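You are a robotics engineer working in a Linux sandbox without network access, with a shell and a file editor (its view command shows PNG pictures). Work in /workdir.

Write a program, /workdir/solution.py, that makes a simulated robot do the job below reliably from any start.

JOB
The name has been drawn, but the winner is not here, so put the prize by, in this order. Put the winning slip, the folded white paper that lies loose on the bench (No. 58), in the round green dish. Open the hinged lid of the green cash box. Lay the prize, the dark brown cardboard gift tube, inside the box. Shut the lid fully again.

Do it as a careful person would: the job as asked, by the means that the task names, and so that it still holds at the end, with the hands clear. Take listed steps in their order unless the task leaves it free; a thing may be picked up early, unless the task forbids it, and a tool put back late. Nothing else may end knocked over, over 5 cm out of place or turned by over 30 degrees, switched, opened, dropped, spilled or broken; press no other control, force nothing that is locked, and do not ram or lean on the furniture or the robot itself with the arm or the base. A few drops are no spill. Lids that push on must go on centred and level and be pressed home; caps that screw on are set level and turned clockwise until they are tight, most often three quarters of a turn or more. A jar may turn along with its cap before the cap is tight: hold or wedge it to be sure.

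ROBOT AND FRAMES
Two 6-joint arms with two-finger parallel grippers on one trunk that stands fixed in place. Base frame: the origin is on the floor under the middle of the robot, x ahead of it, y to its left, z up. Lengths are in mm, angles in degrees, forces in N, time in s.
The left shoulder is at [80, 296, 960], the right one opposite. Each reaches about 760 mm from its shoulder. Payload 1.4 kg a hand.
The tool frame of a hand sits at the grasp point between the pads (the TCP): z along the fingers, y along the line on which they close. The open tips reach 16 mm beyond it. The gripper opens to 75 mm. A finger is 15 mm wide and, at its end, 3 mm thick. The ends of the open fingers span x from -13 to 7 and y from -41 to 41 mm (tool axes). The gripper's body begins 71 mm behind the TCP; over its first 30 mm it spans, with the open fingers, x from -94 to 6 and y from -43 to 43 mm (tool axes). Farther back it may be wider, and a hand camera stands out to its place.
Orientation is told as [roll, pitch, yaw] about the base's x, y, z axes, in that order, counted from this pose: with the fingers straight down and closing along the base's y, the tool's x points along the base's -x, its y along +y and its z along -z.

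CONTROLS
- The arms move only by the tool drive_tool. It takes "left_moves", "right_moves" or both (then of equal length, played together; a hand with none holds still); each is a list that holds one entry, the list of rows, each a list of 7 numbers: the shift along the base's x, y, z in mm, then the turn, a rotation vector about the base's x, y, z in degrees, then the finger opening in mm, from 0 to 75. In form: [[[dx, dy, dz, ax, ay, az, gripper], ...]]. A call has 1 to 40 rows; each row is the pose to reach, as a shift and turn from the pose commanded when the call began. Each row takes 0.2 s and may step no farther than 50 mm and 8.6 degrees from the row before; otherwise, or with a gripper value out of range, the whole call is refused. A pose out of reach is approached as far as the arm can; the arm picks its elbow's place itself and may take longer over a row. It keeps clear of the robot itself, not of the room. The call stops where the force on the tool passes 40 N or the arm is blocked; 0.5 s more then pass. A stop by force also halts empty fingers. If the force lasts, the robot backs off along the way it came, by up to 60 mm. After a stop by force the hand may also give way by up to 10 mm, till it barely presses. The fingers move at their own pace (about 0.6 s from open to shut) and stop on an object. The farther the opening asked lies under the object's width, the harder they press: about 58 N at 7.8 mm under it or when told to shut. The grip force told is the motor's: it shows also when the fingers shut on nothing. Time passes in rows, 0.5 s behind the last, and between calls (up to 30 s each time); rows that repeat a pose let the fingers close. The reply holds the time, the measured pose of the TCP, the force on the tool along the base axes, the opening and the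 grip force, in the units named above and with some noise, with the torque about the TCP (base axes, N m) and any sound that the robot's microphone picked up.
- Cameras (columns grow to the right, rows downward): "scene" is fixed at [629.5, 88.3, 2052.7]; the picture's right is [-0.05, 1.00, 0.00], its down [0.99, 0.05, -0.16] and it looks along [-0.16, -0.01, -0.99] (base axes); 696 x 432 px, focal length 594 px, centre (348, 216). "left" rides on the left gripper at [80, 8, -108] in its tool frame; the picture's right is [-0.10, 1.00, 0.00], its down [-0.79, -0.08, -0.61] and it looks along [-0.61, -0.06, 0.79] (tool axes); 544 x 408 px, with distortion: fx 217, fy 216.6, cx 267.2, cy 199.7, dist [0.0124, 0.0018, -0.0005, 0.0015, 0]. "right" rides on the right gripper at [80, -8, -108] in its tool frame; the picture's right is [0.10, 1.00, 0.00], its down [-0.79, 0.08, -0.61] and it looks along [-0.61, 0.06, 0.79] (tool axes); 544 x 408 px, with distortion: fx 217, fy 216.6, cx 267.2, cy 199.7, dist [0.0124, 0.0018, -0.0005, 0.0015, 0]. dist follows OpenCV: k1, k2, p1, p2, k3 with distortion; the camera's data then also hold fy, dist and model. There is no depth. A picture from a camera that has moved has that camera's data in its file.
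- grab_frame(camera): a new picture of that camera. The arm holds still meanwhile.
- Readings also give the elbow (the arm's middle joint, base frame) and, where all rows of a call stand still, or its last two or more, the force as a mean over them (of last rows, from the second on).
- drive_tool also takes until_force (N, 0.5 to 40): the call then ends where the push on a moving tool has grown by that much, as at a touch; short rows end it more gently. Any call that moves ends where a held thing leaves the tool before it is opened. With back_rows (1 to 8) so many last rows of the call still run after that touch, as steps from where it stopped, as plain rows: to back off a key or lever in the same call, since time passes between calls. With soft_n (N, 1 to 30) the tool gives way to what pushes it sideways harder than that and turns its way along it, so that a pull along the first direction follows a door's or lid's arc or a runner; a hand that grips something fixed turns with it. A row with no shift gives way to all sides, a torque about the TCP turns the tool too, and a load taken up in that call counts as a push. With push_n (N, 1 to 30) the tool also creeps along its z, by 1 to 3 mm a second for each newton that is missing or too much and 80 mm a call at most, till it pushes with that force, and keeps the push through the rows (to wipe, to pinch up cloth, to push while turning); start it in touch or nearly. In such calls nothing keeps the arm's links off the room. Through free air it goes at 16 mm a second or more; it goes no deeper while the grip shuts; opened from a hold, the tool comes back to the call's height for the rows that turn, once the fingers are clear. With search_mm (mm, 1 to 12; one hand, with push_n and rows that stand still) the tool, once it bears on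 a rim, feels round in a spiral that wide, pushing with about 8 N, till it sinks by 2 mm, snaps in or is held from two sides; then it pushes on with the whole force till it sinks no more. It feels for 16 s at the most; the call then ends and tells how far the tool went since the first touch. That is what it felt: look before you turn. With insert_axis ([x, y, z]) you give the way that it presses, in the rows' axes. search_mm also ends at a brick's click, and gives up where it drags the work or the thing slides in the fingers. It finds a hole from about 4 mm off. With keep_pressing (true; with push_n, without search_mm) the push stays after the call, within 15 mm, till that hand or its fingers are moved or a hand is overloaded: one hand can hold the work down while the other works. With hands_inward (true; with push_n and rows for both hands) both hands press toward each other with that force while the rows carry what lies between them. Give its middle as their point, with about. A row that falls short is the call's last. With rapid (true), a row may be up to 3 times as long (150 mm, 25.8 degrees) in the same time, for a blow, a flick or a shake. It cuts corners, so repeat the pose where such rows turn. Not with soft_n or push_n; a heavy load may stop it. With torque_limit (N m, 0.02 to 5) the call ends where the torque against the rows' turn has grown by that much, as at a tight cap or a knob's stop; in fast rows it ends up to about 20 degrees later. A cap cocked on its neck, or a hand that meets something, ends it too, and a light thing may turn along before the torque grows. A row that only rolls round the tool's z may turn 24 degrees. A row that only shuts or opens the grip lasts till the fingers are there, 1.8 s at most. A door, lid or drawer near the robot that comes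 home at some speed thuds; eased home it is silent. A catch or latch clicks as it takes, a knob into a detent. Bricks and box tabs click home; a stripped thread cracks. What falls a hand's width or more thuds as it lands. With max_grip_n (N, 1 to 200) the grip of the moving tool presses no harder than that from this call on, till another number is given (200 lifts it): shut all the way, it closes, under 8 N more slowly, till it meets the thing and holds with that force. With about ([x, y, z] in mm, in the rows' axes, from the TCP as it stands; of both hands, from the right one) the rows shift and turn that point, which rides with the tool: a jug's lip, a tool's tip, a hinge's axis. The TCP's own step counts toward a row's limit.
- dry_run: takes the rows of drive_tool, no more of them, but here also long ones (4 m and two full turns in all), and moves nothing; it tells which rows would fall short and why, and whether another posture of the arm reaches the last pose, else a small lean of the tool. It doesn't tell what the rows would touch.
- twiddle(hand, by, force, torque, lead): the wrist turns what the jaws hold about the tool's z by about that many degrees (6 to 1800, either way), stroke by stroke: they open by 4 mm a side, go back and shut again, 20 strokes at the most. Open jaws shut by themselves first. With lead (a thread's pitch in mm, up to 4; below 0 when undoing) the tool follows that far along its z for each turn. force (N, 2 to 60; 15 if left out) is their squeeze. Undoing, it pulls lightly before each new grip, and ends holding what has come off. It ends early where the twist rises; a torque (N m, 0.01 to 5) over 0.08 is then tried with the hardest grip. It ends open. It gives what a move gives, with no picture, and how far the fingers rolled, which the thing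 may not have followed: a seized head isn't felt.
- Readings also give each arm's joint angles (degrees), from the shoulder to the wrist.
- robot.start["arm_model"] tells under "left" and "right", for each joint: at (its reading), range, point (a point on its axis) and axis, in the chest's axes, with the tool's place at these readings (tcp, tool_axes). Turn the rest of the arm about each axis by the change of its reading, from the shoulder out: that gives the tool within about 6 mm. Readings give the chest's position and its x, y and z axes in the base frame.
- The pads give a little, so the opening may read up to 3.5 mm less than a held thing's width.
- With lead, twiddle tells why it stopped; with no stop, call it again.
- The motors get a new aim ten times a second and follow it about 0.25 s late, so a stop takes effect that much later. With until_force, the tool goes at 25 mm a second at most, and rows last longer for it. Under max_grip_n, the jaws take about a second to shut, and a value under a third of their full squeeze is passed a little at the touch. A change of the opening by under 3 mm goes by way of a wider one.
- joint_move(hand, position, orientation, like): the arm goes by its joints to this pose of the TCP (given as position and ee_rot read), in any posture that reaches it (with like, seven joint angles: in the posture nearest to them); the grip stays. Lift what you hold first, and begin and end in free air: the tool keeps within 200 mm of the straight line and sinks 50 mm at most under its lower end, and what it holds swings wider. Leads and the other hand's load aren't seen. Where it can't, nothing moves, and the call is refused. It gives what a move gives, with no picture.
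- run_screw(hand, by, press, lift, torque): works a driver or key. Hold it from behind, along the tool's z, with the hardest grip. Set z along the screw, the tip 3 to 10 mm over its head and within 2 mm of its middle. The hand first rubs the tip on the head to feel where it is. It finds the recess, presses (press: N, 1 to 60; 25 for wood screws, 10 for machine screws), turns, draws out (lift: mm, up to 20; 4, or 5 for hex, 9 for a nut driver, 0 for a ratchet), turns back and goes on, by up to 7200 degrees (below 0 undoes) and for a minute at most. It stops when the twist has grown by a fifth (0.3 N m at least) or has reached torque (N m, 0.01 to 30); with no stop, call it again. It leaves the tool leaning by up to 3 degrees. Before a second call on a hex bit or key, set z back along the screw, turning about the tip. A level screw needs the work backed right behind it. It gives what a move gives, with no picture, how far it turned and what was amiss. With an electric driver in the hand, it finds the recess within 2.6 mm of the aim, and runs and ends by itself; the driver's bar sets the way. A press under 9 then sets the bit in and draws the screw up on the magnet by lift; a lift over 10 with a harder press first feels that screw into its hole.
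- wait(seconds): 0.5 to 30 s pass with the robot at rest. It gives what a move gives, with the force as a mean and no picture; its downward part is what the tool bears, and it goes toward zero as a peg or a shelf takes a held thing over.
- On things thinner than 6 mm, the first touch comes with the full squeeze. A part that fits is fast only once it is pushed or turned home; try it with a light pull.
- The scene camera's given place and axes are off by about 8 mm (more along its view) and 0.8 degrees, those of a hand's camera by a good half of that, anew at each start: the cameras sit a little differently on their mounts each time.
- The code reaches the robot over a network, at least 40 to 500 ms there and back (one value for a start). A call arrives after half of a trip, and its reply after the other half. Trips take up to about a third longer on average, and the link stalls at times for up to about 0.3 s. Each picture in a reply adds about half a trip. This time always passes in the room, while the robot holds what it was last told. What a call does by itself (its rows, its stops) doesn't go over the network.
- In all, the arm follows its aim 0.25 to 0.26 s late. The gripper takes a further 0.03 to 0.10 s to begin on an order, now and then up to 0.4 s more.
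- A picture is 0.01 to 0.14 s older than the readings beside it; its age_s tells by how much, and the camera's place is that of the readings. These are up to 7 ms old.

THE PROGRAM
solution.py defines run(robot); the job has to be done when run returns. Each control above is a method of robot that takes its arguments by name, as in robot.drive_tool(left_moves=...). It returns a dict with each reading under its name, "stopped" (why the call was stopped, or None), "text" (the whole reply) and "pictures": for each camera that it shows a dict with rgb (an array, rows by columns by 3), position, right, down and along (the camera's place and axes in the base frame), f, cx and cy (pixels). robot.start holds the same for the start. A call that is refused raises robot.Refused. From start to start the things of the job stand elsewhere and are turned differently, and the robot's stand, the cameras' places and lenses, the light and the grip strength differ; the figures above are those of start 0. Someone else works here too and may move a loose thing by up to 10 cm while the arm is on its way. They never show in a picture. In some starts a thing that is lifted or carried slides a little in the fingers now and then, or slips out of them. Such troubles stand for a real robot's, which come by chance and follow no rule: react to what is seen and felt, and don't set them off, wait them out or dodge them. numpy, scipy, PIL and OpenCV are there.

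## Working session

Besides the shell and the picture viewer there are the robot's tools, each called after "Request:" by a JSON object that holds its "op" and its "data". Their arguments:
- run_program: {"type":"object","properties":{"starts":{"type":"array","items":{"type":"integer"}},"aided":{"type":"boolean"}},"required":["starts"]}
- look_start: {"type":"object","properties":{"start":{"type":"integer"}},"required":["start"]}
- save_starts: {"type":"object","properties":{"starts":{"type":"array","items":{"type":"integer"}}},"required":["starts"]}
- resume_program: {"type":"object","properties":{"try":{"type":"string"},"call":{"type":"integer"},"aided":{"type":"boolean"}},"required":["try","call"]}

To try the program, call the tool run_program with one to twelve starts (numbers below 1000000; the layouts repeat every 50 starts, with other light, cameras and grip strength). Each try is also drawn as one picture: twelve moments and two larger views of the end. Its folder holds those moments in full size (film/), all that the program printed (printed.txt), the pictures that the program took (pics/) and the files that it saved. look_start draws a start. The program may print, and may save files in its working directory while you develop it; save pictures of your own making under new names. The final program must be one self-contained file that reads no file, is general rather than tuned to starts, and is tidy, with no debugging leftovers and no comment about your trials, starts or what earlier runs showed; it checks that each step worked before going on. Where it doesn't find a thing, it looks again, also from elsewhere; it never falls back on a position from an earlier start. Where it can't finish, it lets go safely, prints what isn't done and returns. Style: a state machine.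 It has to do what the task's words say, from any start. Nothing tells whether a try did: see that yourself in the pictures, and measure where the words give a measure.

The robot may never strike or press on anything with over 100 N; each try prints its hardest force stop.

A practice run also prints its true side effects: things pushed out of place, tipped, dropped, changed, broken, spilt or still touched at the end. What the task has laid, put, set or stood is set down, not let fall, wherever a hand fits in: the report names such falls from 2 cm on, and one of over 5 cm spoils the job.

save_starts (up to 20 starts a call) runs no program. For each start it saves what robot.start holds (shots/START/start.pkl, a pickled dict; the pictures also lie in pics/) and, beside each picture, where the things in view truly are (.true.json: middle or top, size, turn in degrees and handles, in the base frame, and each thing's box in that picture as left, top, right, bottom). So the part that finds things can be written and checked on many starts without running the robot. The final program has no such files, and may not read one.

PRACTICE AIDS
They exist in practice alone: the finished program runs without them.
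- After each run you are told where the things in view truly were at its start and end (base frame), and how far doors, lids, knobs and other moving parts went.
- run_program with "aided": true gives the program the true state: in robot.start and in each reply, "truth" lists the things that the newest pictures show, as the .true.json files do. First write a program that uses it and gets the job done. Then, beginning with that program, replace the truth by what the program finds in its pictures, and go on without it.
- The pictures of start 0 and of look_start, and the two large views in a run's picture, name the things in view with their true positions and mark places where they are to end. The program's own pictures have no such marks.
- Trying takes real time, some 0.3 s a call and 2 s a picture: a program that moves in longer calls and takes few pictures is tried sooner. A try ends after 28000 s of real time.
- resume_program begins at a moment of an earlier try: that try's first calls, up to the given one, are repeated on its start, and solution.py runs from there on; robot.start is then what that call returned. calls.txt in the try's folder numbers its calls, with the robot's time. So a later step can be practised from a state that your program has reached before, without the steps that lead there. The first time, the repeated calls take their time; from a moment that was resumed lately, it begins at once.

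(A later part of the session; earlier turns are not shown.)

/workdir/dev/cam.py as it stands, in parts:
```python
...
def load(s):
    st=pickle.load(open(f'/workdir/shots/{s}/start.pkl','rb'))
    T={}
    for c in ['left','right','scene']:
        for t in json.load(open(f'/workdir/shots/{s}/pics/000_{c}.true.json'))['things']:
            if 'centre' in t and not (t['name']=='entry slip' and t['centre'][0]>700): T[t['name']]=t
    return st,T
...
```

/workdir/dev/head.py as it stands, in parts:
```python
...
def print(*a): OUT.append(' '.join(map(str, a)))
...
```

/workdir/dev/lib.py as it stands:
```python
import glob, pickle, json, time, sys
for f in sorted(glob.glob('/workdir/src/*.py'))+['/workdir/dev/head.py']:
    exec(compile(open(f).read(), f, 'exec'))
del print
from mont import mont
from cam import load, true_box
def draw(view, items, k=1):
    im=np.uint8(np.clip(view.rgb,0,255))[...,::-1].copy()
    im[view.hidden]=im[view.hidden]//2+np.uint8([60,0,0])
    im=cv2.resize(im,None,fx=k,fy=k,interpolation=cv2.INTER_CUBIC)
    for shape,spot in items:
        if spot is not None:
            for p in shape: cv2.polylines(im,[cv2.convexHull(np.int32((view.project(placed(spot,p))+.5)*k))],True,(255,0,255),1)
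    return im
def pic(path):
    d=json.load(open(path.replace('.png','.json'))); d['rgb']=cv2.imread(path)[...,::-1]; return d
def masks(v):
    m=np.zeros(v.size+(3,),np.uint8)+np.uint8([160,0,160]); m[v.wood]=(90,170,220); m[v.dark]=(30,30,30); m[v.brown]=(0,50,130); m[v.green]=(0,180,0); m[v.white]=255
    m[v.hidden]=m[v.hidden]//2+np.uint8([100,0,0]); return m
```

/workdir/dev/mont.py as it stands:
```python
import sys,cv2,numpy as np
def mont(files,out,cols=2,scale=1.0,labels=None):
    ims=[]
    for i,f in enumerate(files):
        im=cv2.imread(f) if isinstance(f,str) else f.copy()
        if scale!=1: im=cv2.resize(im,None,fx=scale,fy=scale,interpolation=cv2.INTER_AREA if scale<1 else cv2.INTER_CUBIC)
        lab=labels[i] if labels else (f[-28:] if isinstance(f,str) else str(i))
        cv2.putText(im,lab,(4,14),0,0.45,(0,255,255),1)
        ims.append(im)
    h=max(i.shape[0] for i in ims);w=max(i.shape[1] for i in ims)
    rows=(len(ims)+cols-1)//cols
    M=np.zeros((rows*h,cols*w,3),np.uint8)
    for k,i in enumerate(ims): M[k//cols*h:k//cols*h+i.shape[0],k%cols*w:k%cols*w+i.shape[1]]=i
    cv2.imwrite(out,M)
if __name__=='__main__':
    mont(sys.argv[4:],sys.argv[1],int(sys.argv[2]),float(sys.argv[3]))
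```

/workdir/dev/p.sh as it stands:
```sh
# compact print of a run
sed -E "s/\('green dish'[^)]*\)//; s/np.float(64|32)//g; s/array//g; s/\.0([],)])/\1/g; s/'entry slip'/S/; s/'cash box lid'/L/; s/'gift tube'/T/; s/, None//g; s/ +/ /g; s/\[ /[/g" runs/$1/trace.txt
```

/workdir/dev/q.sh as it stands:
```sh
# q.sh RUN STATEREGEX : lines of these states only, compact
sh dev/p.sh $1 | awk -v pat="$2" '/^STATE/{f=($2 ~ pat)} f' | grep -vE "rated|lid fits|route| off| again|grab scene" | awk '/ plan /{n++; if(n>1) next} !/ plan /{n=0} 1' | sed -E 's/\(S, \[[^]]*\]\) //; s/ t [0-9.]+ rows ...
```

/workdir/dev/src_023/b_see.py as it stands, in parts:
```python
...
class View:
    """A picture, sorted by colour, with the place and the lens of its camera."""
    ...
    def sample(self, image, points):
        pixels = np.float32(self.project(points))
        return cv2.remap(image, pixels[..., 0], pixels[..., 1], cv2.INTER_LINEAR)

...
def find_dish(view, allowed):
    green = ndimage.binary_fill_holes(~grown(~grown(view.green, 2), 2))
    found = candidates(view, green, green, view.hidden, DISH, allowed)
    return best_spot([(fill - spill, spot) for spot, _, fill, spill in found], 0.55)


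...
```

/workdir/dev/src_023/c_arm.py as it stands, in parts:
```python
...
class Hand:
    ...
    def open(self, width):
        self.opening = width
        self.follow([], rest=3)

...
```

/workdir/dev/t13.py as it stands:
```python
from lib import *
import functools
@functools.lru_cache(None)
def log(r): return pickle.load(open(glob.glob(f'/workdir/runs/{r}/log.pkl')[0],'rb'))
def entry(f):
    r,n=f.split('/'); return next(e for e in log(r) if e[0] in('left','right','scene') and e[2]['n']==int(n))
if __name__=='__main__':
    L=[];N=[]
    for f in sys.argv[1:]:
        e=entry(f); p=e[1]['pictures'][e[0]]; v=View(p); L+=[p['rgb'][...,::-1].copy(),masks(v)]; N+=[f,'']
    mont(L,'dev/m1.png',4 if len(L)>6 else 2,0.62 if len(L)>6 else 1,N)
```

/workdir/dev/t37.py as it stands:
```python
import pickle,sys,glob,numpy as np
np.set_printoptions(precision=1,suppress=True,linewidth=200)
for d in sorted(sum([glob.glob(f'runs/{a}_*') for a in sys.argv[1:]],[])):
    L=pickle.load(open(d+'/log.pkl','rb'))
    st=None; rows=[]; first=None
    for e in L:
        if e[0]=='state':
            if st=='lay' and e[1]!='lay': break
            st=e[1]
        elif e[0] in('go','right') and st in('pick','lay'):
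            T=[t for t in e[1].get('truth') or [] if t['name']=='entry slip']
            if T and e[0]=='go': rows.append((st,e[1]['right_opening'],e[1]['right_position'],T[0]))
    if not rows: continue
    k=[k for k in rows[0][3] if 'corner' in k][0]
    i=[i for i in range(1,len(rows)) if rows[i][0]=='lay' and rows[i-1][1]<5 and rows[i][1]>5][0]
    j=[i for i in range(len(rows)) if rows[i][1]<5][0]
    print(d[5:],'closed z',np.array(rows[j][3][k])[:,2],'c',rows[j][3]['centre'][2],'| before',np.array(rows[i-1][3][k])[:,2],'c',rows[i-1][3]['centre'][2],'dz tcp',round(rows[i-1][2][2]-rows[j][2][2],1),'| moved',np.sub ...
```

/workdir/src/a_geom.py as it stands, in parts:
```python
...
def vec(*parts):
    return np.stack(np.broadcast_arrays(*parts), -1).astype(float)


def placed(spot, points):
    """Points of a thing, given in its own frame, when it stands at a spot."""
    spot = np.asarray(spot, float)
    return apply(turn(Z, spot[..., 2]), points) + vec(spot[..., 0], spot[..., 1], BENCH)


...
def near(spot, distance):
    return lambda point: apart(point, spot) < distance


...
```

Request:
{"op": "run_program", "data": {"starts": [116,117,118,127,144,146,149,120], "aided": true}}

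```text
start 116: the program ran to its end; ended at 439 s after 154 calls; force stops 0; side effects: none; picture: runs/027_start116/film.png
truly, at the start (base frame, mm): entry slip middle [482.0, -80.0, 918.0], its own corners [[458.0, -85.0, 910.0], [470.0, -90.0, 939.0], [479.0, -65.0, 939.0], [467.0, -61.0, 910.0]], 61% lying open; green dish middle [576.0, -132.0, 922.0], turned -88.0 degrees; cash box lid middle [561.0, 260.0, 986.0], turned to -0.0 degrees (shut 0.0, open 105.0); gift tube middle [421.0, 204.0, 930.0], turned 96.0 degrees; cash box middle [559.0, 260.0, 936.0], turned 87.0 degrees; narrow sheath middle [555.0, -354.0, 919.0], turned -99.0 degrees; yellow note middle [646.0, -324.0, 919.0], its own corners [[611.0, -278.0, 910.0], [620.0, -377.0, 910.0], [681.0, -372.0, 910.0], [672.0, -272.0, 910.0]], 94% lying open; yellow note middle [500.0, 550.0, 910.0], its own corners [[454.0, 595.0, 910.0], [472.0, 492.0, 910.0], [547.0, 505.0, 910.0], [528.0, 608.0, 910.0]], 100% lying open; short sheath middle [703.0, -349.0, 918.0], turned 99.0 degrees; yellow note middle [696.0, -176.0, 910.0], its own corners [[668.0, -118.0, 910.0], [650.0, -221.0, 910.0], [724.0, -234.0, 910.0], [743.0, -131.0, 911.0]], 100% lying open; curved sheath middle [524.0, -630.0, 926.0], turned -79.0 degrees
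truly, at the end (base frame, mm): entry slip middle [574.0, -122.0, 925.0], its own corners [[551.0, -104.0, 914.0], [567.0, -130.0, 954.0], [592.0, -123.0, 952.0], [575.0, -94.0, 914.0]], 61% lying open; green dish middle [576.0, -132.0, 922.0], turned -88.0 degrees; cash box lid middle [561.0, 253.0, 986.0], turned to -0.0 degrees (shut 0.0, open 105.0); yellow note middle [500.0, 550.0, 910.0], its own corners [[454.0, 595.0, 910.0], [472.0, 492.0, 910.0], [547.0, 505.0, 910.0], [528.0, 608.0, 910.0]], 100% lying open; narrow sheath middle [555.0, -354.0, 919.0], turned -99.0 degrees; curved sheath middle [524.0, -630.0, 926.0], turned -79.0 degrees; yellow note middle [500.0, 700.0, 910.0], its own corners [[484.0, 761.0, 910.0], [446.0, 668.0, 910.0], [517.0, 639.0, 910.0], [554.0, 732.0, 910.0]], 100% lying open; cash box middle [559.0, 253.0, 936.0], turned 88.0 degrees
truly, parts that move: cash box lid turns from 0 (shut) to 105 (open) degrees: -0 at the start, -0 to 105 on the way, -0 at the end
Setback in open_lid: the box is not where it was
Setback in pick: the tube is not where it was
Done: the slip is in the dish and the tube is shut in the box.

start 117: the program ran to its end; ended at 398 s after 149 calls; force stops 0; side effects: none; picture: runs/027_start117/film.png
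truly, at the start (base frame, mm): entry slip middle [432.0, 20.0, 918.0], its own corners [[408.0, 15.0, 910.0], [420.0, 10.0, 939.0], [429.0, 35.0, 939.0], [417.0, 39.0, 910.0]], 61% lying open; green dish middle [446.0, -81.0, 922.0], turned -95.0 degrees; cash box lid middle [670.0, 212.0, 986.0], turned to -0.0 degrees (shut 0.0, open 105.0); gift tube middle [491.0, 440.0, 930.0], turned -155.0 degrees; narrow sheath middle [505.0, -254.0, 919.0], turned -99.0 degrees; yellow note middle [596.0, -224.0, 919.0], its own corners [[561.0, -178.0, 910.0], [570.0, -277.0, 910.0], [631.0, -272.0, 910.0], [622.0, -172.0, 910.0]], 94% lying open; curved sheath middle [474.0, -530.0, 926.0], turned -79.0 degrees; short sheath middle [653.0, -249.0, 918.0], turned 99.0 degrees; cash box middle [668.0, 212.0, 936.0], turned 85.0 degrees; yellow note middle [646.0, -76.0, 910.0], its own corners [[618.0, -18.0, 910.0], [600.0, -121.0, 910.0], [674.0, -134.0, 910.0], [693.0, -31.0, 911.0]], 100% lying open; russet sheath middle [645.0, -484.0, 919.0], turned -90.0 degrees; yellow note middle [450.0, 650.0, 910.0], its own corners [[404.0, 695.0, 910.0], [422.0, 592.0, 910.0], [497.0, 605.0, 910.0], [478.0, 708.0, 910.0]], 100% lying open
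truly, at the end (base frame, mm): entry slip middle [438.0, -77.0, 921.0], its own corners [[402.0, -79.0, 928.0], [467.0, -100.0, 925.0], [473.0, -75.0, 931.0], [408.0, -54.0, 924.0]], 100% lying open; green dish middle [446.0, -81.0, 922.0], turned -95.0 degrees; cash box lid middle [667.0, 208.0, 986.0], turned to -0.0 degrees (shut 0.0, open 105.0); curved sheath middle [474.0, -530.0, 926.0], turned -79.0 degrees; yellow note middle [450.0, 650.0, 910.0], its own corners [[404.0, 695.0, 910.0], [422.0, 592.0, 910.0], [497.0, 605.0, 910.0], [478.0, 708.0, 910.0]], 100% lying open; narrow sheath middle [505.0, -254.0, 919.0], turned -99.0 degrees
truly, parts that move: cash box lid turns from 0 (shut) to 105 (open) degrees: -0 at the start, -0 to 105 on the way, -0 at the end
Setback in pick: the slip is not where it was
Setback in open_lid: the box is not where it was
Setback in pick: the tube is not where it was
Setback in lay: the tube cannot be laid there
Done: the slip is in the dish and the tube is shut in the box.

start 118: the program ran to its end; ended at 399 s after 119 calls; force stops 0; side effects: none; picture: runs/027_start118/film.png
truly, at the start (base frame, mm): entry slip middle [432.0, -80.0, 918.0], its own corners [[408.0, -85.0, 910.0], [420.0, -90.0, 939.0], [429.0, -65.0, 939.0], [417.0, -61.0, 910.0]], 61% lying open; green dish middle [483.0, -185.0, 922.0], turned 73.0 degrees; cash box lid middle [529.0, 172.0, 986.0], turned to -0.0 degrees (shut 0.0, open 105.0); gift tube middle [367.0, 238.0, 930.0], turned -93.0 degrees; narrow sheath middle [505.0, -354.0, 919.0], turned -99.0 degrees; yellow note middle [450.0, 550.0, 910.0], its own corners [[404.0, 595.0, 910.0], [422.0, 492.0, 910.0], [497.0, 505.0, 910.0],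 [478.0, 608.0, 910.0]], 100% lying open; yellow note middle [596.0, -324.0, 919.0], its own corners [[561.0, -278.0, 910.0], [570.0, -377.0, 910.0], [631.0, -372.0, 910.0], [622.0, -272.0, 910.0]], 94% lying open; yellow note middle [450.0, 700.0, 910.0], its own corners [[434.0, 761.0, 910.0], [396.0, 668.0, 910.0], [467.0, 639.0, 910.0], [504.0, 732.0, 910.0]], 100% lying open; yellow note middle [646.0, -176.0, 910.0], its own corners [[618.0, -118.0, 910.0], [600.0, -221.0, 910.0], [674.0, -234.0, 910.0], [693.0, -131.0, 911.0]], 100% lying open; short sheath middle [653.0, -349.0, 918.0], turned 99.0 degrees; cash box middle [527.0, 172.0, 936.0], turned 90.0 degrees; curved sheath middle [474.0, -630.0, 926.0], turned -79.0 degrees; yellow note middle [710.0, -87.0, 910.0], its own corners [[683.0, -35.0, 910.0], [687.0, -140.0, 910.0], [738.0, -139.0, 911.0], [734.0, -34.0, 910.0]], 100% lying open
truly, at the end (base frame, mm): entry slip middle [466.0, -192.0, 924.0], its own corners [[451.0, -222.0, 914.0], [459.0, -185.0, 947.0], [479.0, -169.0, 946.0], [439.0, -199.0, 915.0]], 69% lying open; green dish middle [483.0, -185.0, 922.0], turned 73.0 degrees; cash box lid middle [529.0, 172.0, 986.0], turned to -0.0 degrees (shut 0.0, open 105.0); gift tube middle [540.0, 164.0, 934.0], turned -101.0 degrees; narrow sheath middle [505.0, -354.0, 919.0], turned -99.0 degrees; curved sheath middle [474.0, -630.0, 926.0], turned -79.0 degrees; yellow note middle [596.0, -324.0, 919.0], its own corners [[561.0, -278.0, 910.0], [570.0, -377.0, 910.0], [631.0, -372.0, 910.0], [622.0, -272.0, 910.0]], 94% lying open
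truly, parts that move: cash box lid turns from 0 (shut) to 105 (open) degrees: -0 at the start, -0 to 105 on the way, -0 at the end
Setback in pick: the slip is not where it was
Setback in open_lid: the box is not where it was
Setback in pick: the tube is not where it was
Done: the slip is in the dish and the tube is shut in the box.

start 127: the program ran to its end; ended at 397 s after 132 calls; force stops 0; side effects: none; picture: runs/027_start127/film.png
truly, at the start (base frame, mm): entry slip middle [432.0, -280.0, 918.0], its own corners [[408.0, -285.0, 910.0], [420.0, -290.0, 939.0], [429.0, -265.0, 939.0], [417.0, -261.0, 910.0]], 61% lying open; green dish middle [466.0, -398.0, 922.0], turned 90.0 degrees; cash box lid middle [675.0, -75.0, 986.0], turned to -0.0 degrees (shut 0.0, open 105.0); gift tube middle [489.0, 171.0, 930.0], turned 21.0 degrees; yellow note middle [450.0, 350.0, 910.0], its own corners [[404.0, 395.0, 910.0], [422.0, 292.0, 910.0], [497.0, 305.0, 910.0], [478.0, 408.0, 910.0]], 100% lying open; yellow note middle [450.0, 500.0, 910.0], its own corners [[434.0, 561.0, 910.0], [396.0, 468.0, 910.0], [467.0, 439.0, 910.0], [504.0, 532.0, 910.0]], 100% lying open; yellow note middle [646.0, -376.0, 910.0], its own corners [[618.0, -318.0, 910.0], [600.0, -421.0, 910.0], [674.0, -434.0, 910.0], [693.0, -331.0, 911.0]], 100% lying open; narrow sheath middle [505.0, -554.0, 919.0], turned -99.0 degrees; yellow note middle [596.0, -524.0, 919.0], its own corners [[561.0, -478.0, 910.0], [570.0, -577.0, 910.0], [631.0, -572.0, 910.0], [622.0, -472.0, 910.0]], 94% lying open; cash box middle [673.0, -75.0, 936.0], turned 85.0 degrees; yellow note middle [710.0, -287.0, 910.0], its own corners [[683.0, -235.0, 910.0], [687.0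, -340.0, 910.0], [738.0, -339.0, 911.0], [734.0, -234.0, 910.0]], 100% lying open
truly, at the end (base frame, mm): entry slip middle [463.0, -389.0, 924.0], its own corners [[457.0, -363.0, 914.0], [449.0, -390.0, 950.0], [474.0, -397.0, 950.0], [482.0, -370.0, 914.0]], 63% lying open; green dish middle [466.0, -398.0, 922.0], turned 90.0 degrees; cash box lid middle [682.0, -74.0, 986.0], turned to -0.0 degrees (shut 0.0, open 105.0); gift tube middle [689.0, -90.0, 934.0], turned 74.0 degrees; yellow note middle [450.0, 500.0, 910.0], its own corners [[434.0, 561.0, 910.0], [396.0, 468.0, 910.0], [467.0, 439.0, 910.0], [504.0, 532.0, 910.0]], 100% lying open; yellow note middle [450.0, 350.0, 910.0], its own corners [[404.0, 395.0, 910.0], [422.0, 292.0, 910.0], [497.0, 305.0, 910.0], [478.0, 408.0, 910.0]], 100% lying open; narrow sheath middle [505.0, -554.0, 919.0], turned -99.0 degrees; yellow note middle [596.0, -524.0, 919.0], its own corners [[561.0, -478.0, 910.0], [570.0, -577.0, 910.0], [631.0, -572.0, 910.0], [622.0, -472.0, 910.0]], 94% lying open
truly, parts that move: cash box lid turns from 0 (shut) to 105 (open) degrees: -0 at the start, -0 to 105 on the way, -0 at the end
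Setback in pick: the slip is not where it was
Setback in open_lid: the box is not where it was
Setback in pick: the tube is not where it was
Done: the slip is in the dish and the tube is shut in the box.

start 144: the program ran to its end; ended at 460 s after 161 calls; force stops 0; side effects: none; picture: runs/027_start144/film.png
truly, at the start (base frame, mm): entry slip middle [432.0, -30.0, 918.0], its own corners [[408.0, -35.0, 910.0], [420.0, -40.0, 939.0], [429.0, -15.0, 939.0], [417.0, -11.0, 910.0]], 61% lying open; green dish middle [452.0, -123.0, 922.0], turned 85.0 degrees; cash box lid middle [489.0, 177.0, 986.0], turned to -0.0 degrees (shut 0.0, open 105.0); gift tube middle [433.0, 414.0, 930.0], turned 9.0 degrees; narrow sheath middle [505.0, -304.0, 919.0], turned -99.0 degrees; cash box middle [487.0, 178.0, 936.0], turned 52.0 degrees; yellow note middle [596.0, -274.0, 919.0], its own corners [[561.0, -228.0, 910.0], [570.0, -327.0, 910.0], [631.0, -322.0, 910.0], [622.0, -222.0, 910.0]], 94% lying open; yellow note middle [450.0, 600.0, 910.0], its own corners [[404.0, 645.0, 910.0], [422.0, 542.0, 910.0], [497.0, 555.0, 910.0], [478.0, 658.0, 910.0]], 100% lying open; short sheath middle [653.0, -299.0, 918.0], turned 99.0 degrees; yellow note middle [646.0, -126.0, 910.0], its own corners [[618.0, -68.0, 910.0], [600.0, -171.0, 910.0], [674.0, -184.0, 910.0], [693.0, -81.0, 911.0]], 100% lying open; curved sheath middle [474.0, -580.0, 926.0], turned -79.0 degrees
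truly, at the end (base frame, mm): entry slip middle [451.0, -123.0, 922.0], its own corners [[427.0, -123.0, 914.0], [438.0, -130.0, 943.0], [452.0, -108.0, 943.0], [441.0, -101.0, 914.0]], 61% lying open; green dish middle [452.0, -123.0, 922.0], turned 85.0 degrees; cash box lid middle [490.0, 179.0, 986.0], turned to -0.0 degrees (shut 0.0, open 105.0); yellow note middle [450.0, 600.0, 910.0], its own corners [[404.0, 645.0, 910.0], [422.0, 542.0, 910.0], [497.0, 555.0, 910.0], [478.0, 658.0, 910.0]], 100% lying open; curved sheath middle [474.0, -580.0, 926.0], turned -79.0 degrees; narrow sheath middle [505.0, -304.0, 919.0], turned -99.0 degrees; yellow note middle [450.0, 750.0, 910.0], its own corners [[434.0, 811.0, 910.0], [396.0, 718.0, 910.0], [467.0, 689.0, 910.0], [504.0, 782.0, 910.0]], 100% lying open; cash box middle [488.0, 180.0, 936.0], turned 52.0 degrees
truly, parts that move: cash box lid turns from 0 (shut) to 105 (open) degrees: -0 at the start, -0 to 105 on the way, -0 at the end
Setback in pick: the slip is not where it was
Setback in open_lid: the box is not where it was
Setback in pick: the tube is not where it was
Done: the slip is in the dish and the tube is shut in the box.

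start 146: the program ran to its end; ended at 398 s after 135 calls; force stops 0; side effects: none; picture: runs/027_start146/film.png
truly, at the start (base frame, mm): entry slip middle [482.0, -30.0, 918.0], its own corners [[458.0, -35.0, 910.0], [470.0, -40.0, 939.0], [479.0, -15.0, 939.0], [467.0, -11.0, 910.0]], 61% lying open; green dish middle [496.0, -143.0, 922.0], turned 3.0 degrees; cash box lid middle [604.0, 158.0, 986.0], turned to -0.0 degrees (shut 0.0, open 105.0); gift tube middle [542.0, 361.0, 930.0], turned 177.0 degrees; narrow sheath middle [555.0, -304.0, 919.0], turned -99.0 degrees; cash box middle [602.0, 158.0, 936.0], turned 78.0 degrees; yellow note middle [646.0, -274.0, 919.0], its own corners [[611.0, -228.0, 910.0], [620.0, -327.0, 910.0], [681.0, -322.0, 910.0], [672.0, -222.0, 910.0]], 94% lying open; yellow note middle [500.0, 600.0, 910.0], its own corners [[454.0, 645.0, 910.0], [472.0, 542.0, 910.0], [547.0, 555.0, 910.0], [528.0, 658.0, 910.0]], 100% lying open; curved sheath middle [524.0, -580.0, 926.0], turned -79.0 degrees; short sheath middle [703.0, -299.0, 918.0], turned 99.0 degrees; yellow note middle [696.0, -126.0, 910.0], its own corners [[668.0, -68.0, 910.0], [650.0, -171.0, 910.0], [724.0, -184.0, 910.0], [743.0, -81.0, 911.0]], 100% lying open
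truly, at the end (base frame, mm): entry slip middle [493.0, -140.0, 922.0], its own corners [[482.0, -118.0, 914.0], [481.0, -134.0, 945.0], [507.0, -135.0, 944.0], [508.0, -120.0, 914.0]], 57% lying open; green dish middle [496.0, -143.0, 922.0], turned 3.0 degrees; cash box lid middle [603.0, 154.0, 986.0], turned to -0.0 degrees (shut 0.0, open 105.0); yellow note middle [500.0, 600.0, 910.0], its own corners [[454.0, 645.0, 910.0], [472.0, 542.0, 910.0], [547.0, 555.0, 910.0], [528.0, 658.0, 910.0]], 100% lying open; curved sheath middle [524.0, -580.0, 926.0], turned -79.0 degrees; narrow sheath middle [555.0, -304.0, 919.0], turned -99.0 degrees
truly, parts that move: cash box lid turns from 0 (shut) to 105 (open) degrees: -0 at the start, -0 to 105 on the way, -0 at the end
Setback in pick: the slip is not where it was
Setback in open_lid: the box is not where it was
Setback in pick: the tube is not where it was
Done: the slip is in the dish and the tube is shut in the box.

start 149: the program ran to its end; ended at 279 s after 98 calls; force stops 0; side effects: none; picture: runs/027_start149/film.png
truly, at the start (base frame, mm): entry slip middle [432.0, -30.0, 918.0], its own corners [[408.0, -35.0, 910.0], [420.0, -40.0, 939.0], [429.0, -15.0, 939.0], [417.0, -11.0, 910.0]], 61% lying open; green dish middle [477.0, -125.0, 922.0], turned -96.0 degrees; cash box lid middle [586.0, 181.0, 986.0], turned to -0.0 degrees (shut 0.0, open 105.0); gift tube middle [447.0, 443.0, 930.0], turned 9.0 degrees; narrow sheath middle [505.0, -304.0, 919.0], turned -99.0 degrees; cash box middle [588.0, 180.0, 936.0], turned -104.0 degrees; yellow note middle [596.0, -274.0, 919.0], its own corners [[561.0, -228.0, 910.0], [570.0, -327.0, 910.0], [631.0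, -322.0, 910.0], [622.0, -222.0, 910.0]], 94% lying open; short sheath middle [653.0, -299.0, 918.0], turned 99.0 degrees; yellow note middle [646.0, -126.0, 910.0], its own corners [[618.0, -68.0, 910.0], [600.0, -171.0, 910.0], [674.0, -184.0, 910.0], [693.0, -81.0, 911.0]], 100% lying open; curved sheath middle [474.0, -580.0, 926.0], turned -79.0 degrees
truly, at the end (base frame, mm): entry slip middle [471.0, -122.0, 923.0], its own corners [[446.0, -112.0, 914.0], [462.0, -132.0, 949.0], [481.0, -114.0, 949.0], [466.0, -96.0, 914.0]], 61% lying open; green dish middle [477.0, -125.0, 922.0], turned -96.0 degrees; cash box lid middle [591.0, 179.0, 986.0], turned to -0.0 degrees (shut 0.0, open 105.0); gift tube middle [602.0, 177.0, 934.0], turned 43.0 degrees; curved sheath middle [474.0, -580.0, 926.0], turned -79.0 degrees; narrow sheath middle [505.0, -304.0, 919.0], turned -99.0 degrees
truly, parts that move: cash box lid turns from 0 (shut) to 105 (open) degrees: -0 at the start, -0 to 105 on the way, -0 at the end
Setback in pick: the slip is not where it was
Setback in open_lid: the box is not where it was
Setback in pick: the tube is not where it was
Done: the slip is in the dish and the tube is shut in the box.

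start 120: the program ran to its end; ended at 285 s after 98 calls; force stops 0; side effects: none; picture: runs/027_start120/film.png
truly, at the start (base frame, mm): entry slip middle [432.0, -80.0, 918.0], its own corners [[408.0, -85.0, 910.0], [420.0, -90.0, 939.0], [429.0, -65.0, 939.0], [417.0, -61.0, 910.0]], 61% lying open; green dish middle [502.0, -196.0, 922.0], turned 96.0 degrees; cash box lid middle [592.0, 151.0, 986.0], turned to -0.0 degrees (shut 0.0, open 105.0); gift tube middle [412.0, 378.0, 930.0], turned 78.0 degrees; narrow sheath middle [505.0, -354.0, 919.0], turned -99.0 degrees; yellow note middle [450.0, 550.0, 910.0], its own corners [[404.0, 595.0, 910.0], [422.0, 492.0, 910.0], [497.0, 505.0, 910.0], [478.0, 608.0, 910.0]], 100% lying open; yellow note middle [596.0, -324.0, 919.0], its own corners [[561.0, -278.0, 910.0], [570.0, -377.0, 910.0], [631.0, -372.0, 910.0], [622.0, -272.0, 910.0]], 94% lying open; yellow note middle [450.0, 700.0, 910.0], its own corners [[434.0, 761.0, 910.0], [396.0, 668.0, 910.0], [467.0, 639.0, 910.0], [504.0, 732.0, 910.0]], 100% lying open; yellow note middle [646.0, -176.0, 910.0], its own corners [[618.0, -118.0, 910.0], [600.0, -221.0, 910.0], [674.0, -234.0, 910.0], [693.0, -131.0, 911.0]], 100% lying open; short sheath middle [653.0, -349.0, 918.0], turned 99.0 degrees; curved sheath middle [474.0, -630.0, 926.0], turned -79.0 degrees; yellow note middle [710.0, -87.0, 910.0], its own corners [[683.0, -35.0, 910.0], [687.0, -140.0, 910.0], [738.0, -139.0, 911.0], [734.0, -34.0, 910.0]], 100% lying open
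truly, at the end (base frame, mm): entry slip middle [498.0, -185.0, 923.0], its own corners [[478.0, -170.0, 914.0], [486.0, -189.0, 948.0], [509.0, -178.0, 947.0], [501.0, -159.0, 914.0]], 62% lying open; green dish middle [502.0, -196.0, 922.0], turned 96.0 degrees; cash box lid middle [592.0, 151.0, 986.0], turned to -0.0 degrees (shut 0.0, open 105.0); yellow note middle [450.0, 550.0, 910.0], its own corners [[404.0, 595.0, 910.0], [422.0, 492.0, 910.0], [497.0, 505.0, 910.0], [478.0, 608.0, 910.0]], 100% lying open; narrow sheath middle [505.0, -354.0, 919.0], turned -99.0 degrees; curved sheath middle [474.0, -630.0, 926.0], turned -79.0 degrees; yellow note middle [450.0, 700.0, 910.0], its own corners [[434.0, 761.0, 910.0], [396.0, 668.0, 910.0], [467.0, 639.0, 910.0], [504.0, 732.0, 910.0]], 100% lying open; yellow note middle [596.0, -324.0, 919.0], its own corners [[561.0, -278.0, 910.0], [570.0, -377.0, 910.0], [631.0, -372.0, 910.0], [622.0, -272.0, 910.0]], 94% lying open
truly, parts that move: cash box lid turns from 0 (shut) to 105 (open) degrees: -0 at the start, -0 to 105 on the way, -0 at the end
Setback in pick: the slip is not where it was
Setback in open_lid: the box is not where it was
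Setback in pick: the tube is not where it was
Done: the slip is in the dish and the tube is shut in the box.
```

```bash
cd /workdir && python3 dev/h.py 027; python3 dev/t37.py 027; python3 - <<'E'
import pickle
for s in (117,118):
  L=pickle.load(open(f'runs/027_start{s}/log.pkl','rb'))
  n=0;st=None;k=0
  for e in L:
    if e[0]=='state':
        if st=='lay' and e[1]!='lay': break
        st=e[1]
    if e[0] in('go','left','right','scene'):
        n+=1
        if st in('pick','lay') and e[0]=='go':
            print(s,n,st,e[1].get('right_opening'),e[1]['right_position'],[(t['centre'],[c[2] for c in t['own_corners']],t['lies_open']) for t in e[1].get('truth') or [] if t['name']=='entry slip'][:1])
E
sh dev/q.sh 027_start117 'plan_slip' | grep plan; sh dev/q.sh 027_start118 'plan_slip' | grep plan
```

```text
027_start116 :: P:[1.3] L: L::[1.6]: P.[40.0] L:: B:[7.8] O: (REC) O.[7.8] P: (REC) P:[39.7] L: L:: S.[7.8]<click> B:[7.5] | lag 31 shut_lid133 sur 5 cpu 138
027_start117 :: P: (REC) P:[1.7] L: L:: B:[7.4] O. (REC) O.[8.1] P: (REC) P:[39.3] L (REC) L:: P:[39.1] L:: S.[7.7]<click> B:[7.2] | lag 26 shut_lid128 sur 7 cpu 135
027_start118 :: P: (REC) P:[1.5] L: L:: P.[39.0] L:: O. (REC) O.[7.8] P: (REC) P:[39.3] L: L.. S.[7.7]<click> | lag 30 shut_lid114 sur 4 cpu 99
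027_start120 :: P: (REC) P:[1.3] L: L:: O: (REC) O:[7.6] P: (REC) P:[39.4] L: L:: S:[7.8]<click> | lag 26 shut_lid93 sur 4 cpu 73
027_start127 :: P: (REC) P:[1.7] L: L:: B:[6.9] O: (REC) O.[7.9] P: (REC) P:[38.6] L. L.. S:[7.5]<click> B:[7.2] | lag 23 shut_lid111 sur 8 cpu 118
027_start144 :: P: (REC) P:[1.7] L: L:: B:[7.7] O. (REC) O:[7.3] P: (REC): S:[7.7]<click> O:[7.5] P:[41.0][39.2] L: L.. S:[7.6]<click> B:[7.5] | lag 20 shut_lid90 sur 4 cpu 188
027_start146 :: P: (REC) P:[1.5] L: L:: B:[7.5] O. (REC) O.[7.7] P: (REC) P:[39.4] L: L:: S.[7.6]<click> B:[7.6] | lag 33 shut_lid114 sur 5 cpu 96
027_start149 :: P: (REC) P:[1.3] L: L:: O: (REC) O:[10.9][12.6] P: (REC) P:[39.3] L: L:: S.[12.8]<click> | lag 22 shut_lid95 sur 4 cpu 83
027_start116 closed z [910. 910. 910. 910.] c 919.0 | before [915. 920. 917. 914.] c 926.0 dz tcp 10.1 | moved [ 0.  1. -1.] [914. 914. 914. 917.]
027_start117 closed z [910. 910. 910. 910.] c 918.0 | before [930. 914. 914. 947.] c 924.0 dz tcp 5.4 | moved [ 9.  0. -3.] [931. 924. 928. 925.]
027_start118 closed z [910. 910. 910. 910.] c 917.0 | before [944. 944. 918. 918.] c 923.0 dz tcp 2.5 | moved [-6.  2.  1.] [929. 946. 915. 914.]
027_start120 closed z [910. 910. 910. 910.] c 918.0 | before [914. 924. 923. 914.] c 927.0 dz tcp 8.2 | moved [ 0.  3. -4.] [914. 914. 914. 914.]
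027_start127 closed z [910. 910. 910. 910.] c 918.0 | before [914. 914. 914. 914.] c 922.0 dz tcp 3.8 | moved [0. 1. 2.] [914. 914. 914. 914.]
027_start144 closed z [910. 910. 910. 910.] c 918.0 | before [914. 914. 914. 914.] c 922.0 dz tcp 1.7 | moved [0. 0. 0.] [914. 914. 914. 914.]
027_start146 closed z [910. 910. 910. 910.] c 918.0 | before [914. 914. 914. 914.] c 922.0 dz tcp 2.7 | moved [0. 0. 0.] [914. 914. 914. 914.]
027_start149 closed z [910. 910. 910. 910.] c 918.0 | before [914. 914. 914. 914.] c 922.0 dz tcp 4.5 | moved [0. 0. 1.] [914. 914. 914. 914.]
117 10 pick 45.8 [385.1, 36.9, 1014.1] [([432.0, 20.0, 918.0], [910.0, 939.0, 939.0, 910.0], 0.61)]
117 16 pick 46.0 [421.2, 12.9, 1013.1] [([432.0, 20.0, 918.0], [910.0, 939.0, 939.0, 910.0], 0.61)]
117 18 pick 46.0 [433.2, 9.2, 984.5] [([432.0, 20.0, 918.0], [910.0, 939.0, 939.0, 910.0], 0.61)]
117 19 pick 46.0 [436.5, 7.6, 948.0] [([432.0, 20.0, 918.0], [910.0, 939.0, 939.0, 910.0], 0.61)]
117 20 pick 46.0 [435.6, 7.7, 940.1] [([432.0, 20.0, 918.0], [910.0, 939.0, 939.0, 910.0], 0.61)]
117 21 pick 1.7 [435.4, 8.6, 940.9] [([435.0, 20.0, 918.0], [910.0, 941.0, 942.0, 910.0], 0.61)]
117 22 pick 1.7 [434.6, 8.7, 1012.8] [([421.0, 24.0, 1000.0], [1010.0, 1013.0, 1015.0, 1017.0], 0.66)]
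117 23 lay 1.7 [531.0, -70.1, 1016.6] [([530.0, -56.0, 986.0], [955.0, 1019.0, 1021.0, 954.0], 0.45)]
117 25 lay 1.7 [444.9, -91.1, 1018.4] [([437.0, -74.0, 988.0], [962.0, 1020.0, 1022.0, 960.0], 0.58)]
117 27 lay 1.7 [442.3, -92.9, 1000.1] [([434.0, -76.0, 970.0], [944.0, 1001.0, 1003.0, 941.0], 0.58)]
117 28 lay 1.7 [443.0, -95.5, 970.2] [([434.0, -79.0, 940.0], [918.0, 971.0, 972.0, 914.0], 0.65)]
117 29 lay 1.7 [443.0, -95.9, 954.8] [([431.0, -78.0, 929.0], [916.0, 955.0, 957.0, 914.0], 0.74)]
117 30 lay 1.7 [442.7, -95.5, 946.3] [([429.0, -77.0, 924.0], [914.0, 947.0, 949.0, 914.0], 0.8)]
117 31 lay 62.4 [442.2, -95.9, 945.3] [([438.0, -77.0, 921.0], [928.0, 924.0, 930.0, 924.0], 1.0)]
117 32 lay 62.4 [441.4, -95.2, 1014.0] [([438.0, -77.0, 921.0], [928.0, 925.0, 931.0, 924.0], 1.0)]
118 9 pick 46.1 [491.0, -32.7, 1019.9] [([432.0, -80.0, 918.0], [910.0, 939.0, 939.0, 910.0], 0.61)]
118 15 pick 45.9 [435.9, -78.4, 1010.5] [([432.0, -80.0, 918.0], [910.0, 939.0, 939.0, 910.0], 0.61)]
118 17 pick 45.9 [436.8, -77.7, 976.1] [([432.0, -80.0, 918.0], [910.0, 939.0, 939.0, 910.0], 0.61)]
118 18 pick 45.9 [434.8, -79.1, 954.7] [([432.0, -80.0, 918.0], [910.0, 939.0, 939.0, 910.0], 0.61)]
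118 19 pick 45.9 [434.2, -78.4, 943.4] [([432.0, -80.0, 918.0], [910.0, 939.0, 939.0, 910.0], 0.61)]
118 20 pick 1.5 [433.5, -78.2, 943.4] [([434.0, -81.0, 917.0], [910.0, 941.0, 940.0, 910.0], 0.61)]
118 21 pick 1.5 [433.2, -77.5, 1010.2] [([427.0, -87.0, 980.0], [965.0, 1008.0, 1007.0, 973.0], 0.63)]
118 22 lay 1.5 [439.3, -140.4, 1011.5] [([430.0, -140.0, 982.0], [968.0, 1010.0, 1008.0, 977.0], 0.62)]
118 24 lay 1.5 [481.3, -181.6, 1012.4] [([471.0, -180.0, 984.0], [970.0, 1012.0, 1010.0, 979.0], 0.64)]
118 26 lay 1.5 [481.2, -180.8, 993.0] [([471.0, -180.0, 964.0], [951.0, 992.0, 990.0, 959.0], 0.64)]
118 27 lay 1.5 [479.5, -183.3, 977.5] [([470.0, -182.0, 948.0], [934.0, 976.0, 975.0, 942.0], 0.62)]
118 28 lay 1.5 [481.3, -182.9, 962.0] [([472.0, -182.0, 933.0], [919.0, 961.0, 960.0, 927.0], 0.64)]
118 29 lay 1.5 [481.3, -182.4, 945.9] [([472.0, -194.0, 923.0], [918.0, 945.0, 944.0, 918.0], 0.61)]
118 30 lay 62.4 [480.6, -183.2, 945.7] [([466.0, -192.0, 924.0], [914.0, 947.0, 946.0, 915.0], 0.69)]
118 31 lay 62.4 [479.3, -182.9, 1015.9] [([466.0, -192.0, 924.0], [914.0, 947.0, 946.0, 915.0], 0.69)]
STATE plan_slip
 plan ['right', (0, 180)] [26.7 0. 0. 0. 0. -1. 0. 0. -0. 84.7 0.9 0. ] 13.6 14.4
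STATE plan_slip
 plan ['right', (0, 0)] [26. 0. 0. 0. 0. -0.4 0. 0. 0. 63.6 0.6 0. ] 13.7 14.5
STATE plan_slip
 plan ['right', (180, 0)] [28.1 0. 0. 0. 0. -1. 0. -0. 0. -84.1 0.4 0. ] 13.6 14.1
STATE plan_slip
 plan ['right', (180, 0)] [18. 0. 0. 0. 0. -1.3 0. 0. 0. -45.4 0.1 0. ] 13.9 14.1
```

```bash
cd /workdir && for d in runs/02[1235]_* runs/027_*; do echo -n "${d#runs/} "; awk '/^STATE/{s=$2; if(s=="lay")l=1; else if(l) exit} s=="lay" && /rated/{r=$0} END{print r}' $d/trace.txt | sed -E 's/, \[[^]]*\]//g; s/ +rated//' | tr '\n' ';'; done; echo; python3 dev/t13.py 027_start117/33 027_start118/32 027_start117/35
```

```text
021_start54  [(0.92)];021_start55  [(0.79)];021_start58  [(0.78)];021_start61  [(0.92)];021_start62  [(0.86)];021_start63  [(0.74)];021_start65  [(0.55)];021_start69  [(0.92)];021_start70  [(0.82)];021_start71  [(0.74)];022_start72  [(0.72)];022_start73  [(0.61)];022_start74  [(0.76)];022_start75  [(0.53)];022_start76  [(0.82)];022_start78  [(0.76)];022_start79  [(0.76)];022_start80  [(0.38)];022_start81  [(0.78)];022_start82  [(0.93)];022_start83  [(0.81)];022_start84  [(0.81)];023_start78  [(0.83)];023_start81  [(0.79)];023_start85  [(0.88)];023_start86  [(0.81)];023_start88  [(0.88)];023_start90  [(0.81)];023_start91  [(0.85)];023_start92  [(0.83)];023_start93  [(0.75)];023_start95  [(0.74)];023_start97  [(0.9)];023_start98  [(0.69)];025_start102  [(0.47)];025_start103  [];025_start106  [(0.81)];025_start110  [(0.97)];025_start112  [(0.78)];025_start99  [(0.98)];027_start116  [(0.2)];027_start117  [(0.36)];027_start118  [(0.55), (0.12)];027_start120  [(0.86)];027_start127  [(0.73)];027_start144  [(0.96)];027_start146  [(0.95)];027_start149  [(0.76)];
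```

View /workdir/dev/m1.png

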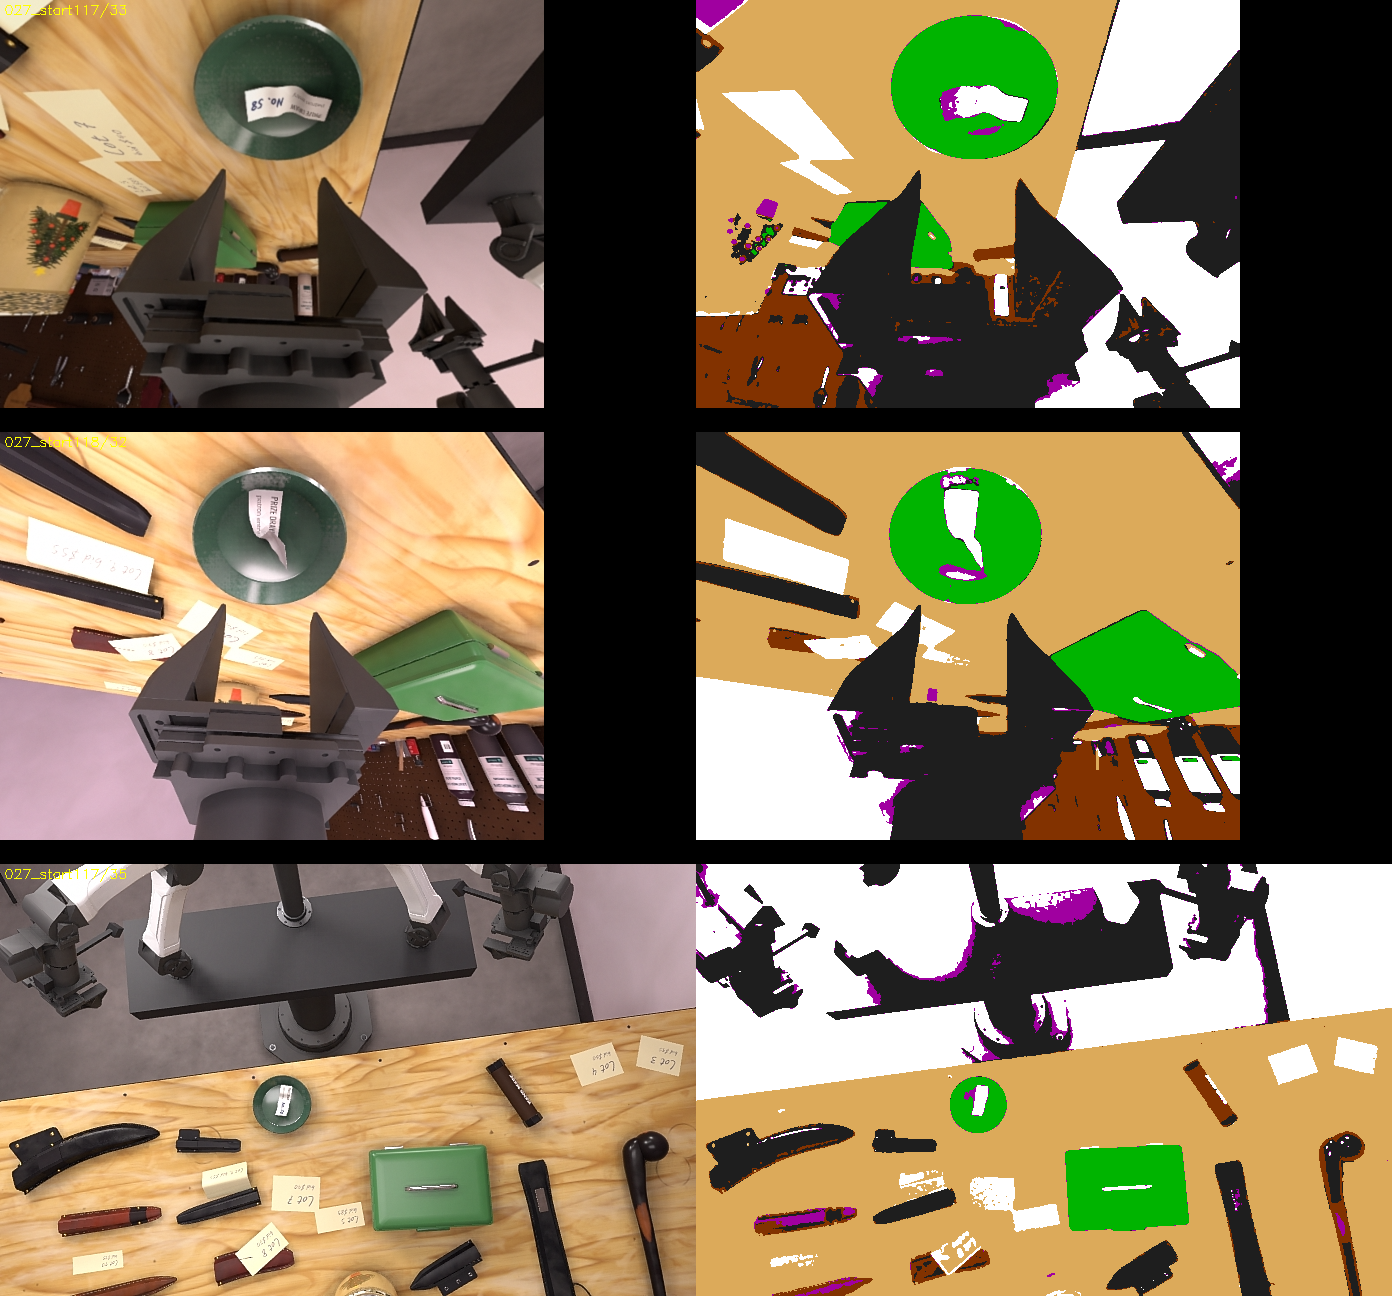

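```bash
cd /workdir && cat dev/lib.py | head -30; cat > dev/t38.py <<'E'
from t13 import *
def look(view, dish):
    g = np.arange(-50, 50.1, 2); P = placed(dish * [1,1,0], vec(g[:, None], g, 10))
    return view.sample(view.rgb[..., 0], P) * (np.hypot(g[:, None], g) < 50)
tiles=[];N=[]
for d in sorted(glob.glob('/workdir/runs/02[1234 57]_*')):
    r=d.split('/')[-1]; S=[]; st=None; laid=False
    for e in log(r):
        if e[0]=='state': st=e[1]; laid|=st=='lay'
        elif e[0]=='scene' and st=='survey': S.append((laid,e))
    after=[e for l,e in S if l]
    dish=after[0][2]['spots']['dish']
    v0=View(S[0][1][1]['pictures']['scene']); d0=find_dish(v0,near(dish,30)); a=look(v0,d0); out=[]
    for e in after[:3]:
        v=View(e[1]['pictures']['scene']); d1=find_dish(v,near(dish,30)); b=look(v,d0 if d1 is None else d1)
        out.append((4*int((b-a>40).sum()),4*int((b-ndimage.maximum_filter(a,3)>30).sum())))
    print(r,out); log.cache_clear()
E
cd dev && python3 t38.py 2>&1 | grep start
```

```text
import glob, pickle, json, time, sys
for f in sorted(glob.glob('/workdir/src/*.py'))+['/workdir/dev/head.py']:
    exec(compile(open(f).read(), f, 'exec'))
del print
from mont import mont
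from cam import load, true_box
def draw(view, items, k=1):
    im=np.uint8(np.clip(view.rgb,0,255))[...,::-1].copy()
    im[view.hidden]=im[view.hidden]//2+np.uint8([60,0,0])
    im=cv2.resize(im,None,fx=k,fy=k,interpolation=cv2.INTER_CUBIC)
    for shape,spot in items:
        if spot is not None:
            for p in shape: cv2.polylines(im,[cv2.convexHull(np.int32((view.project(placed(spot,p))+.5)*k))],True,(255,0,255),1)
    return im
def pic(path):
    d=json.load(open(path.replace('.png','.json'))); d['rgb']=cv2.imread(path)[...,::-1]; return d
def masks(v):
    m=np.zeros(v.size+(3,),np.uint8)+np.uint8([160,0,160]); m[v.wood]=(90,170,220); m[v.dark]=(30,30,30); m[v.brown]=(0,50,130); m[v.green]=(0,180,0); m[v.white]=255
    m[v.hidden]=m[v.hidden]//2+np.uint8([100,0,0]); return m
021_start54 [(1108, 1100), (1136, 1108), (1116, 1096)]
021_start55 [(972, 1008), (952, 1004), (1032, 1004)]
021_start58 [(896, 900), (896, 908), (908, 908)]
021_start61 [(1124, 1096), (1108, 1128), (1204, 1108)]
021_start62 [(1100, 1100), (1088, 1108), (1092, 1104)]
021_start63 [(728, 720), (760, 724), (720, 696)]
021_start65 [(876, 904), (916, 920), (916, 928)]
021_start69 [(848, 884), (888, 912), (840, 876)]
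021_start70 [(656, 544), (632, 468), (652, 516)]
021_start71 [(732, 732), (724, 684), (700, 708)]
022_start72 [(796, 772), (764, 788), (768, 768)]
022_start73 [(1072, 1072), (1260, 1200), (1140, 1092)]
022_start74 [(740, 764), (780, 880), (764, 860)]
022_start75 [(1116, 1084), (1120, 1088), (1088, 1084)]
022_start76 [(1040, 1008), (1012, 1004), (1068, 1012)]
022_start78 [(340, 316), (324, 300), (280, 268)]
022_start79 [(888, 888), (912, 852), (880, 876)]
022_start80 [(824, 860), (856, 904), (888, 904)]
022_start81 [(924, 940), (900, 908), (904, 940)]
022_start82 [(784, 812), (804, 844), (788, 820)]
022_start83 [(1100, 1124), (1100, 1128), (1100, 1132)]
022_start84 [(728, 688), (712, 676), (628, 616)]
023_start78 [(516, 528), (528, 548), (536, 544)]
023_start81 [(876, 872), (880, 880), (908, 908)]
023_start85 [(604, 632), (624, 620), (612, 632)]
023_start86 [(564, 576), (568, 588), (560, 564)]
023_start88 [(1020, 1032), (1096, 1092), (1040, 1044)]
023_start90 [(420, 472), (412, 460), (412, 448)]
023_start91 [(528, 540), (484, 520), (520, 548)]
023_start92 [(1248, 1212), (1176, 1180), (1236, 1220)]
023_start93 [(992, 964), (1008, 988), (984, 964)]
023_start95 [(916, 924), (920, 932), (920, 928)]
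023_start97 [(912, 900), (920, 932), (976, 916)]
023_start98 [(968, 952), (932, 916), (888, 872)]
024_start102 [(24, 4), (20, 4), (8, 0)]
024_start103 [(92, 24), (36, 0), (36, 0)]
024_start106 [(36, 0), (0, 0), (0, 0)]
024_start110 [(36, 0), (8, 4), (16, 4)]
024_start99 [(0, 0), (8, 0), (0, 0)]
025_start102 [(1212, 1208), (1228, 1228), (1256, 1232)]
025_start103 [(84, 24), (64, 0), (72, 0)]
025_start106 [(1024, 1020), (1044, 1040), (1000, 1016)]
025_start110 [(476, 484), (540, 496), (476, 460)]
025_start112 [(1016, 1004), (1016, 1004), (1008, 1016)]
025_start99 [(1124, 1148), (1108, 1140), (1124, 1144)]
027_start116 [(1144, 1148), (1128, 1128), (1116, 1132)]
027_start117 [(1608, 1508), (1668, 1552), (1540, 1556)]
027_start118 [(192, 160), (192, 160), (180, 164)]
027_start120 [(748, 692), (848, 756), (804, 728)]
027_start127 [(960, 996), (972, 1000), (1012, 1000)]
027_start144 [(800, 776), (904, 852), (896, 860)]
027_start146 [(944, 888), (908, 820), (936, 888)]
027_start149 [(1064, 1032), (992, 992), (1096, 1032)]
```

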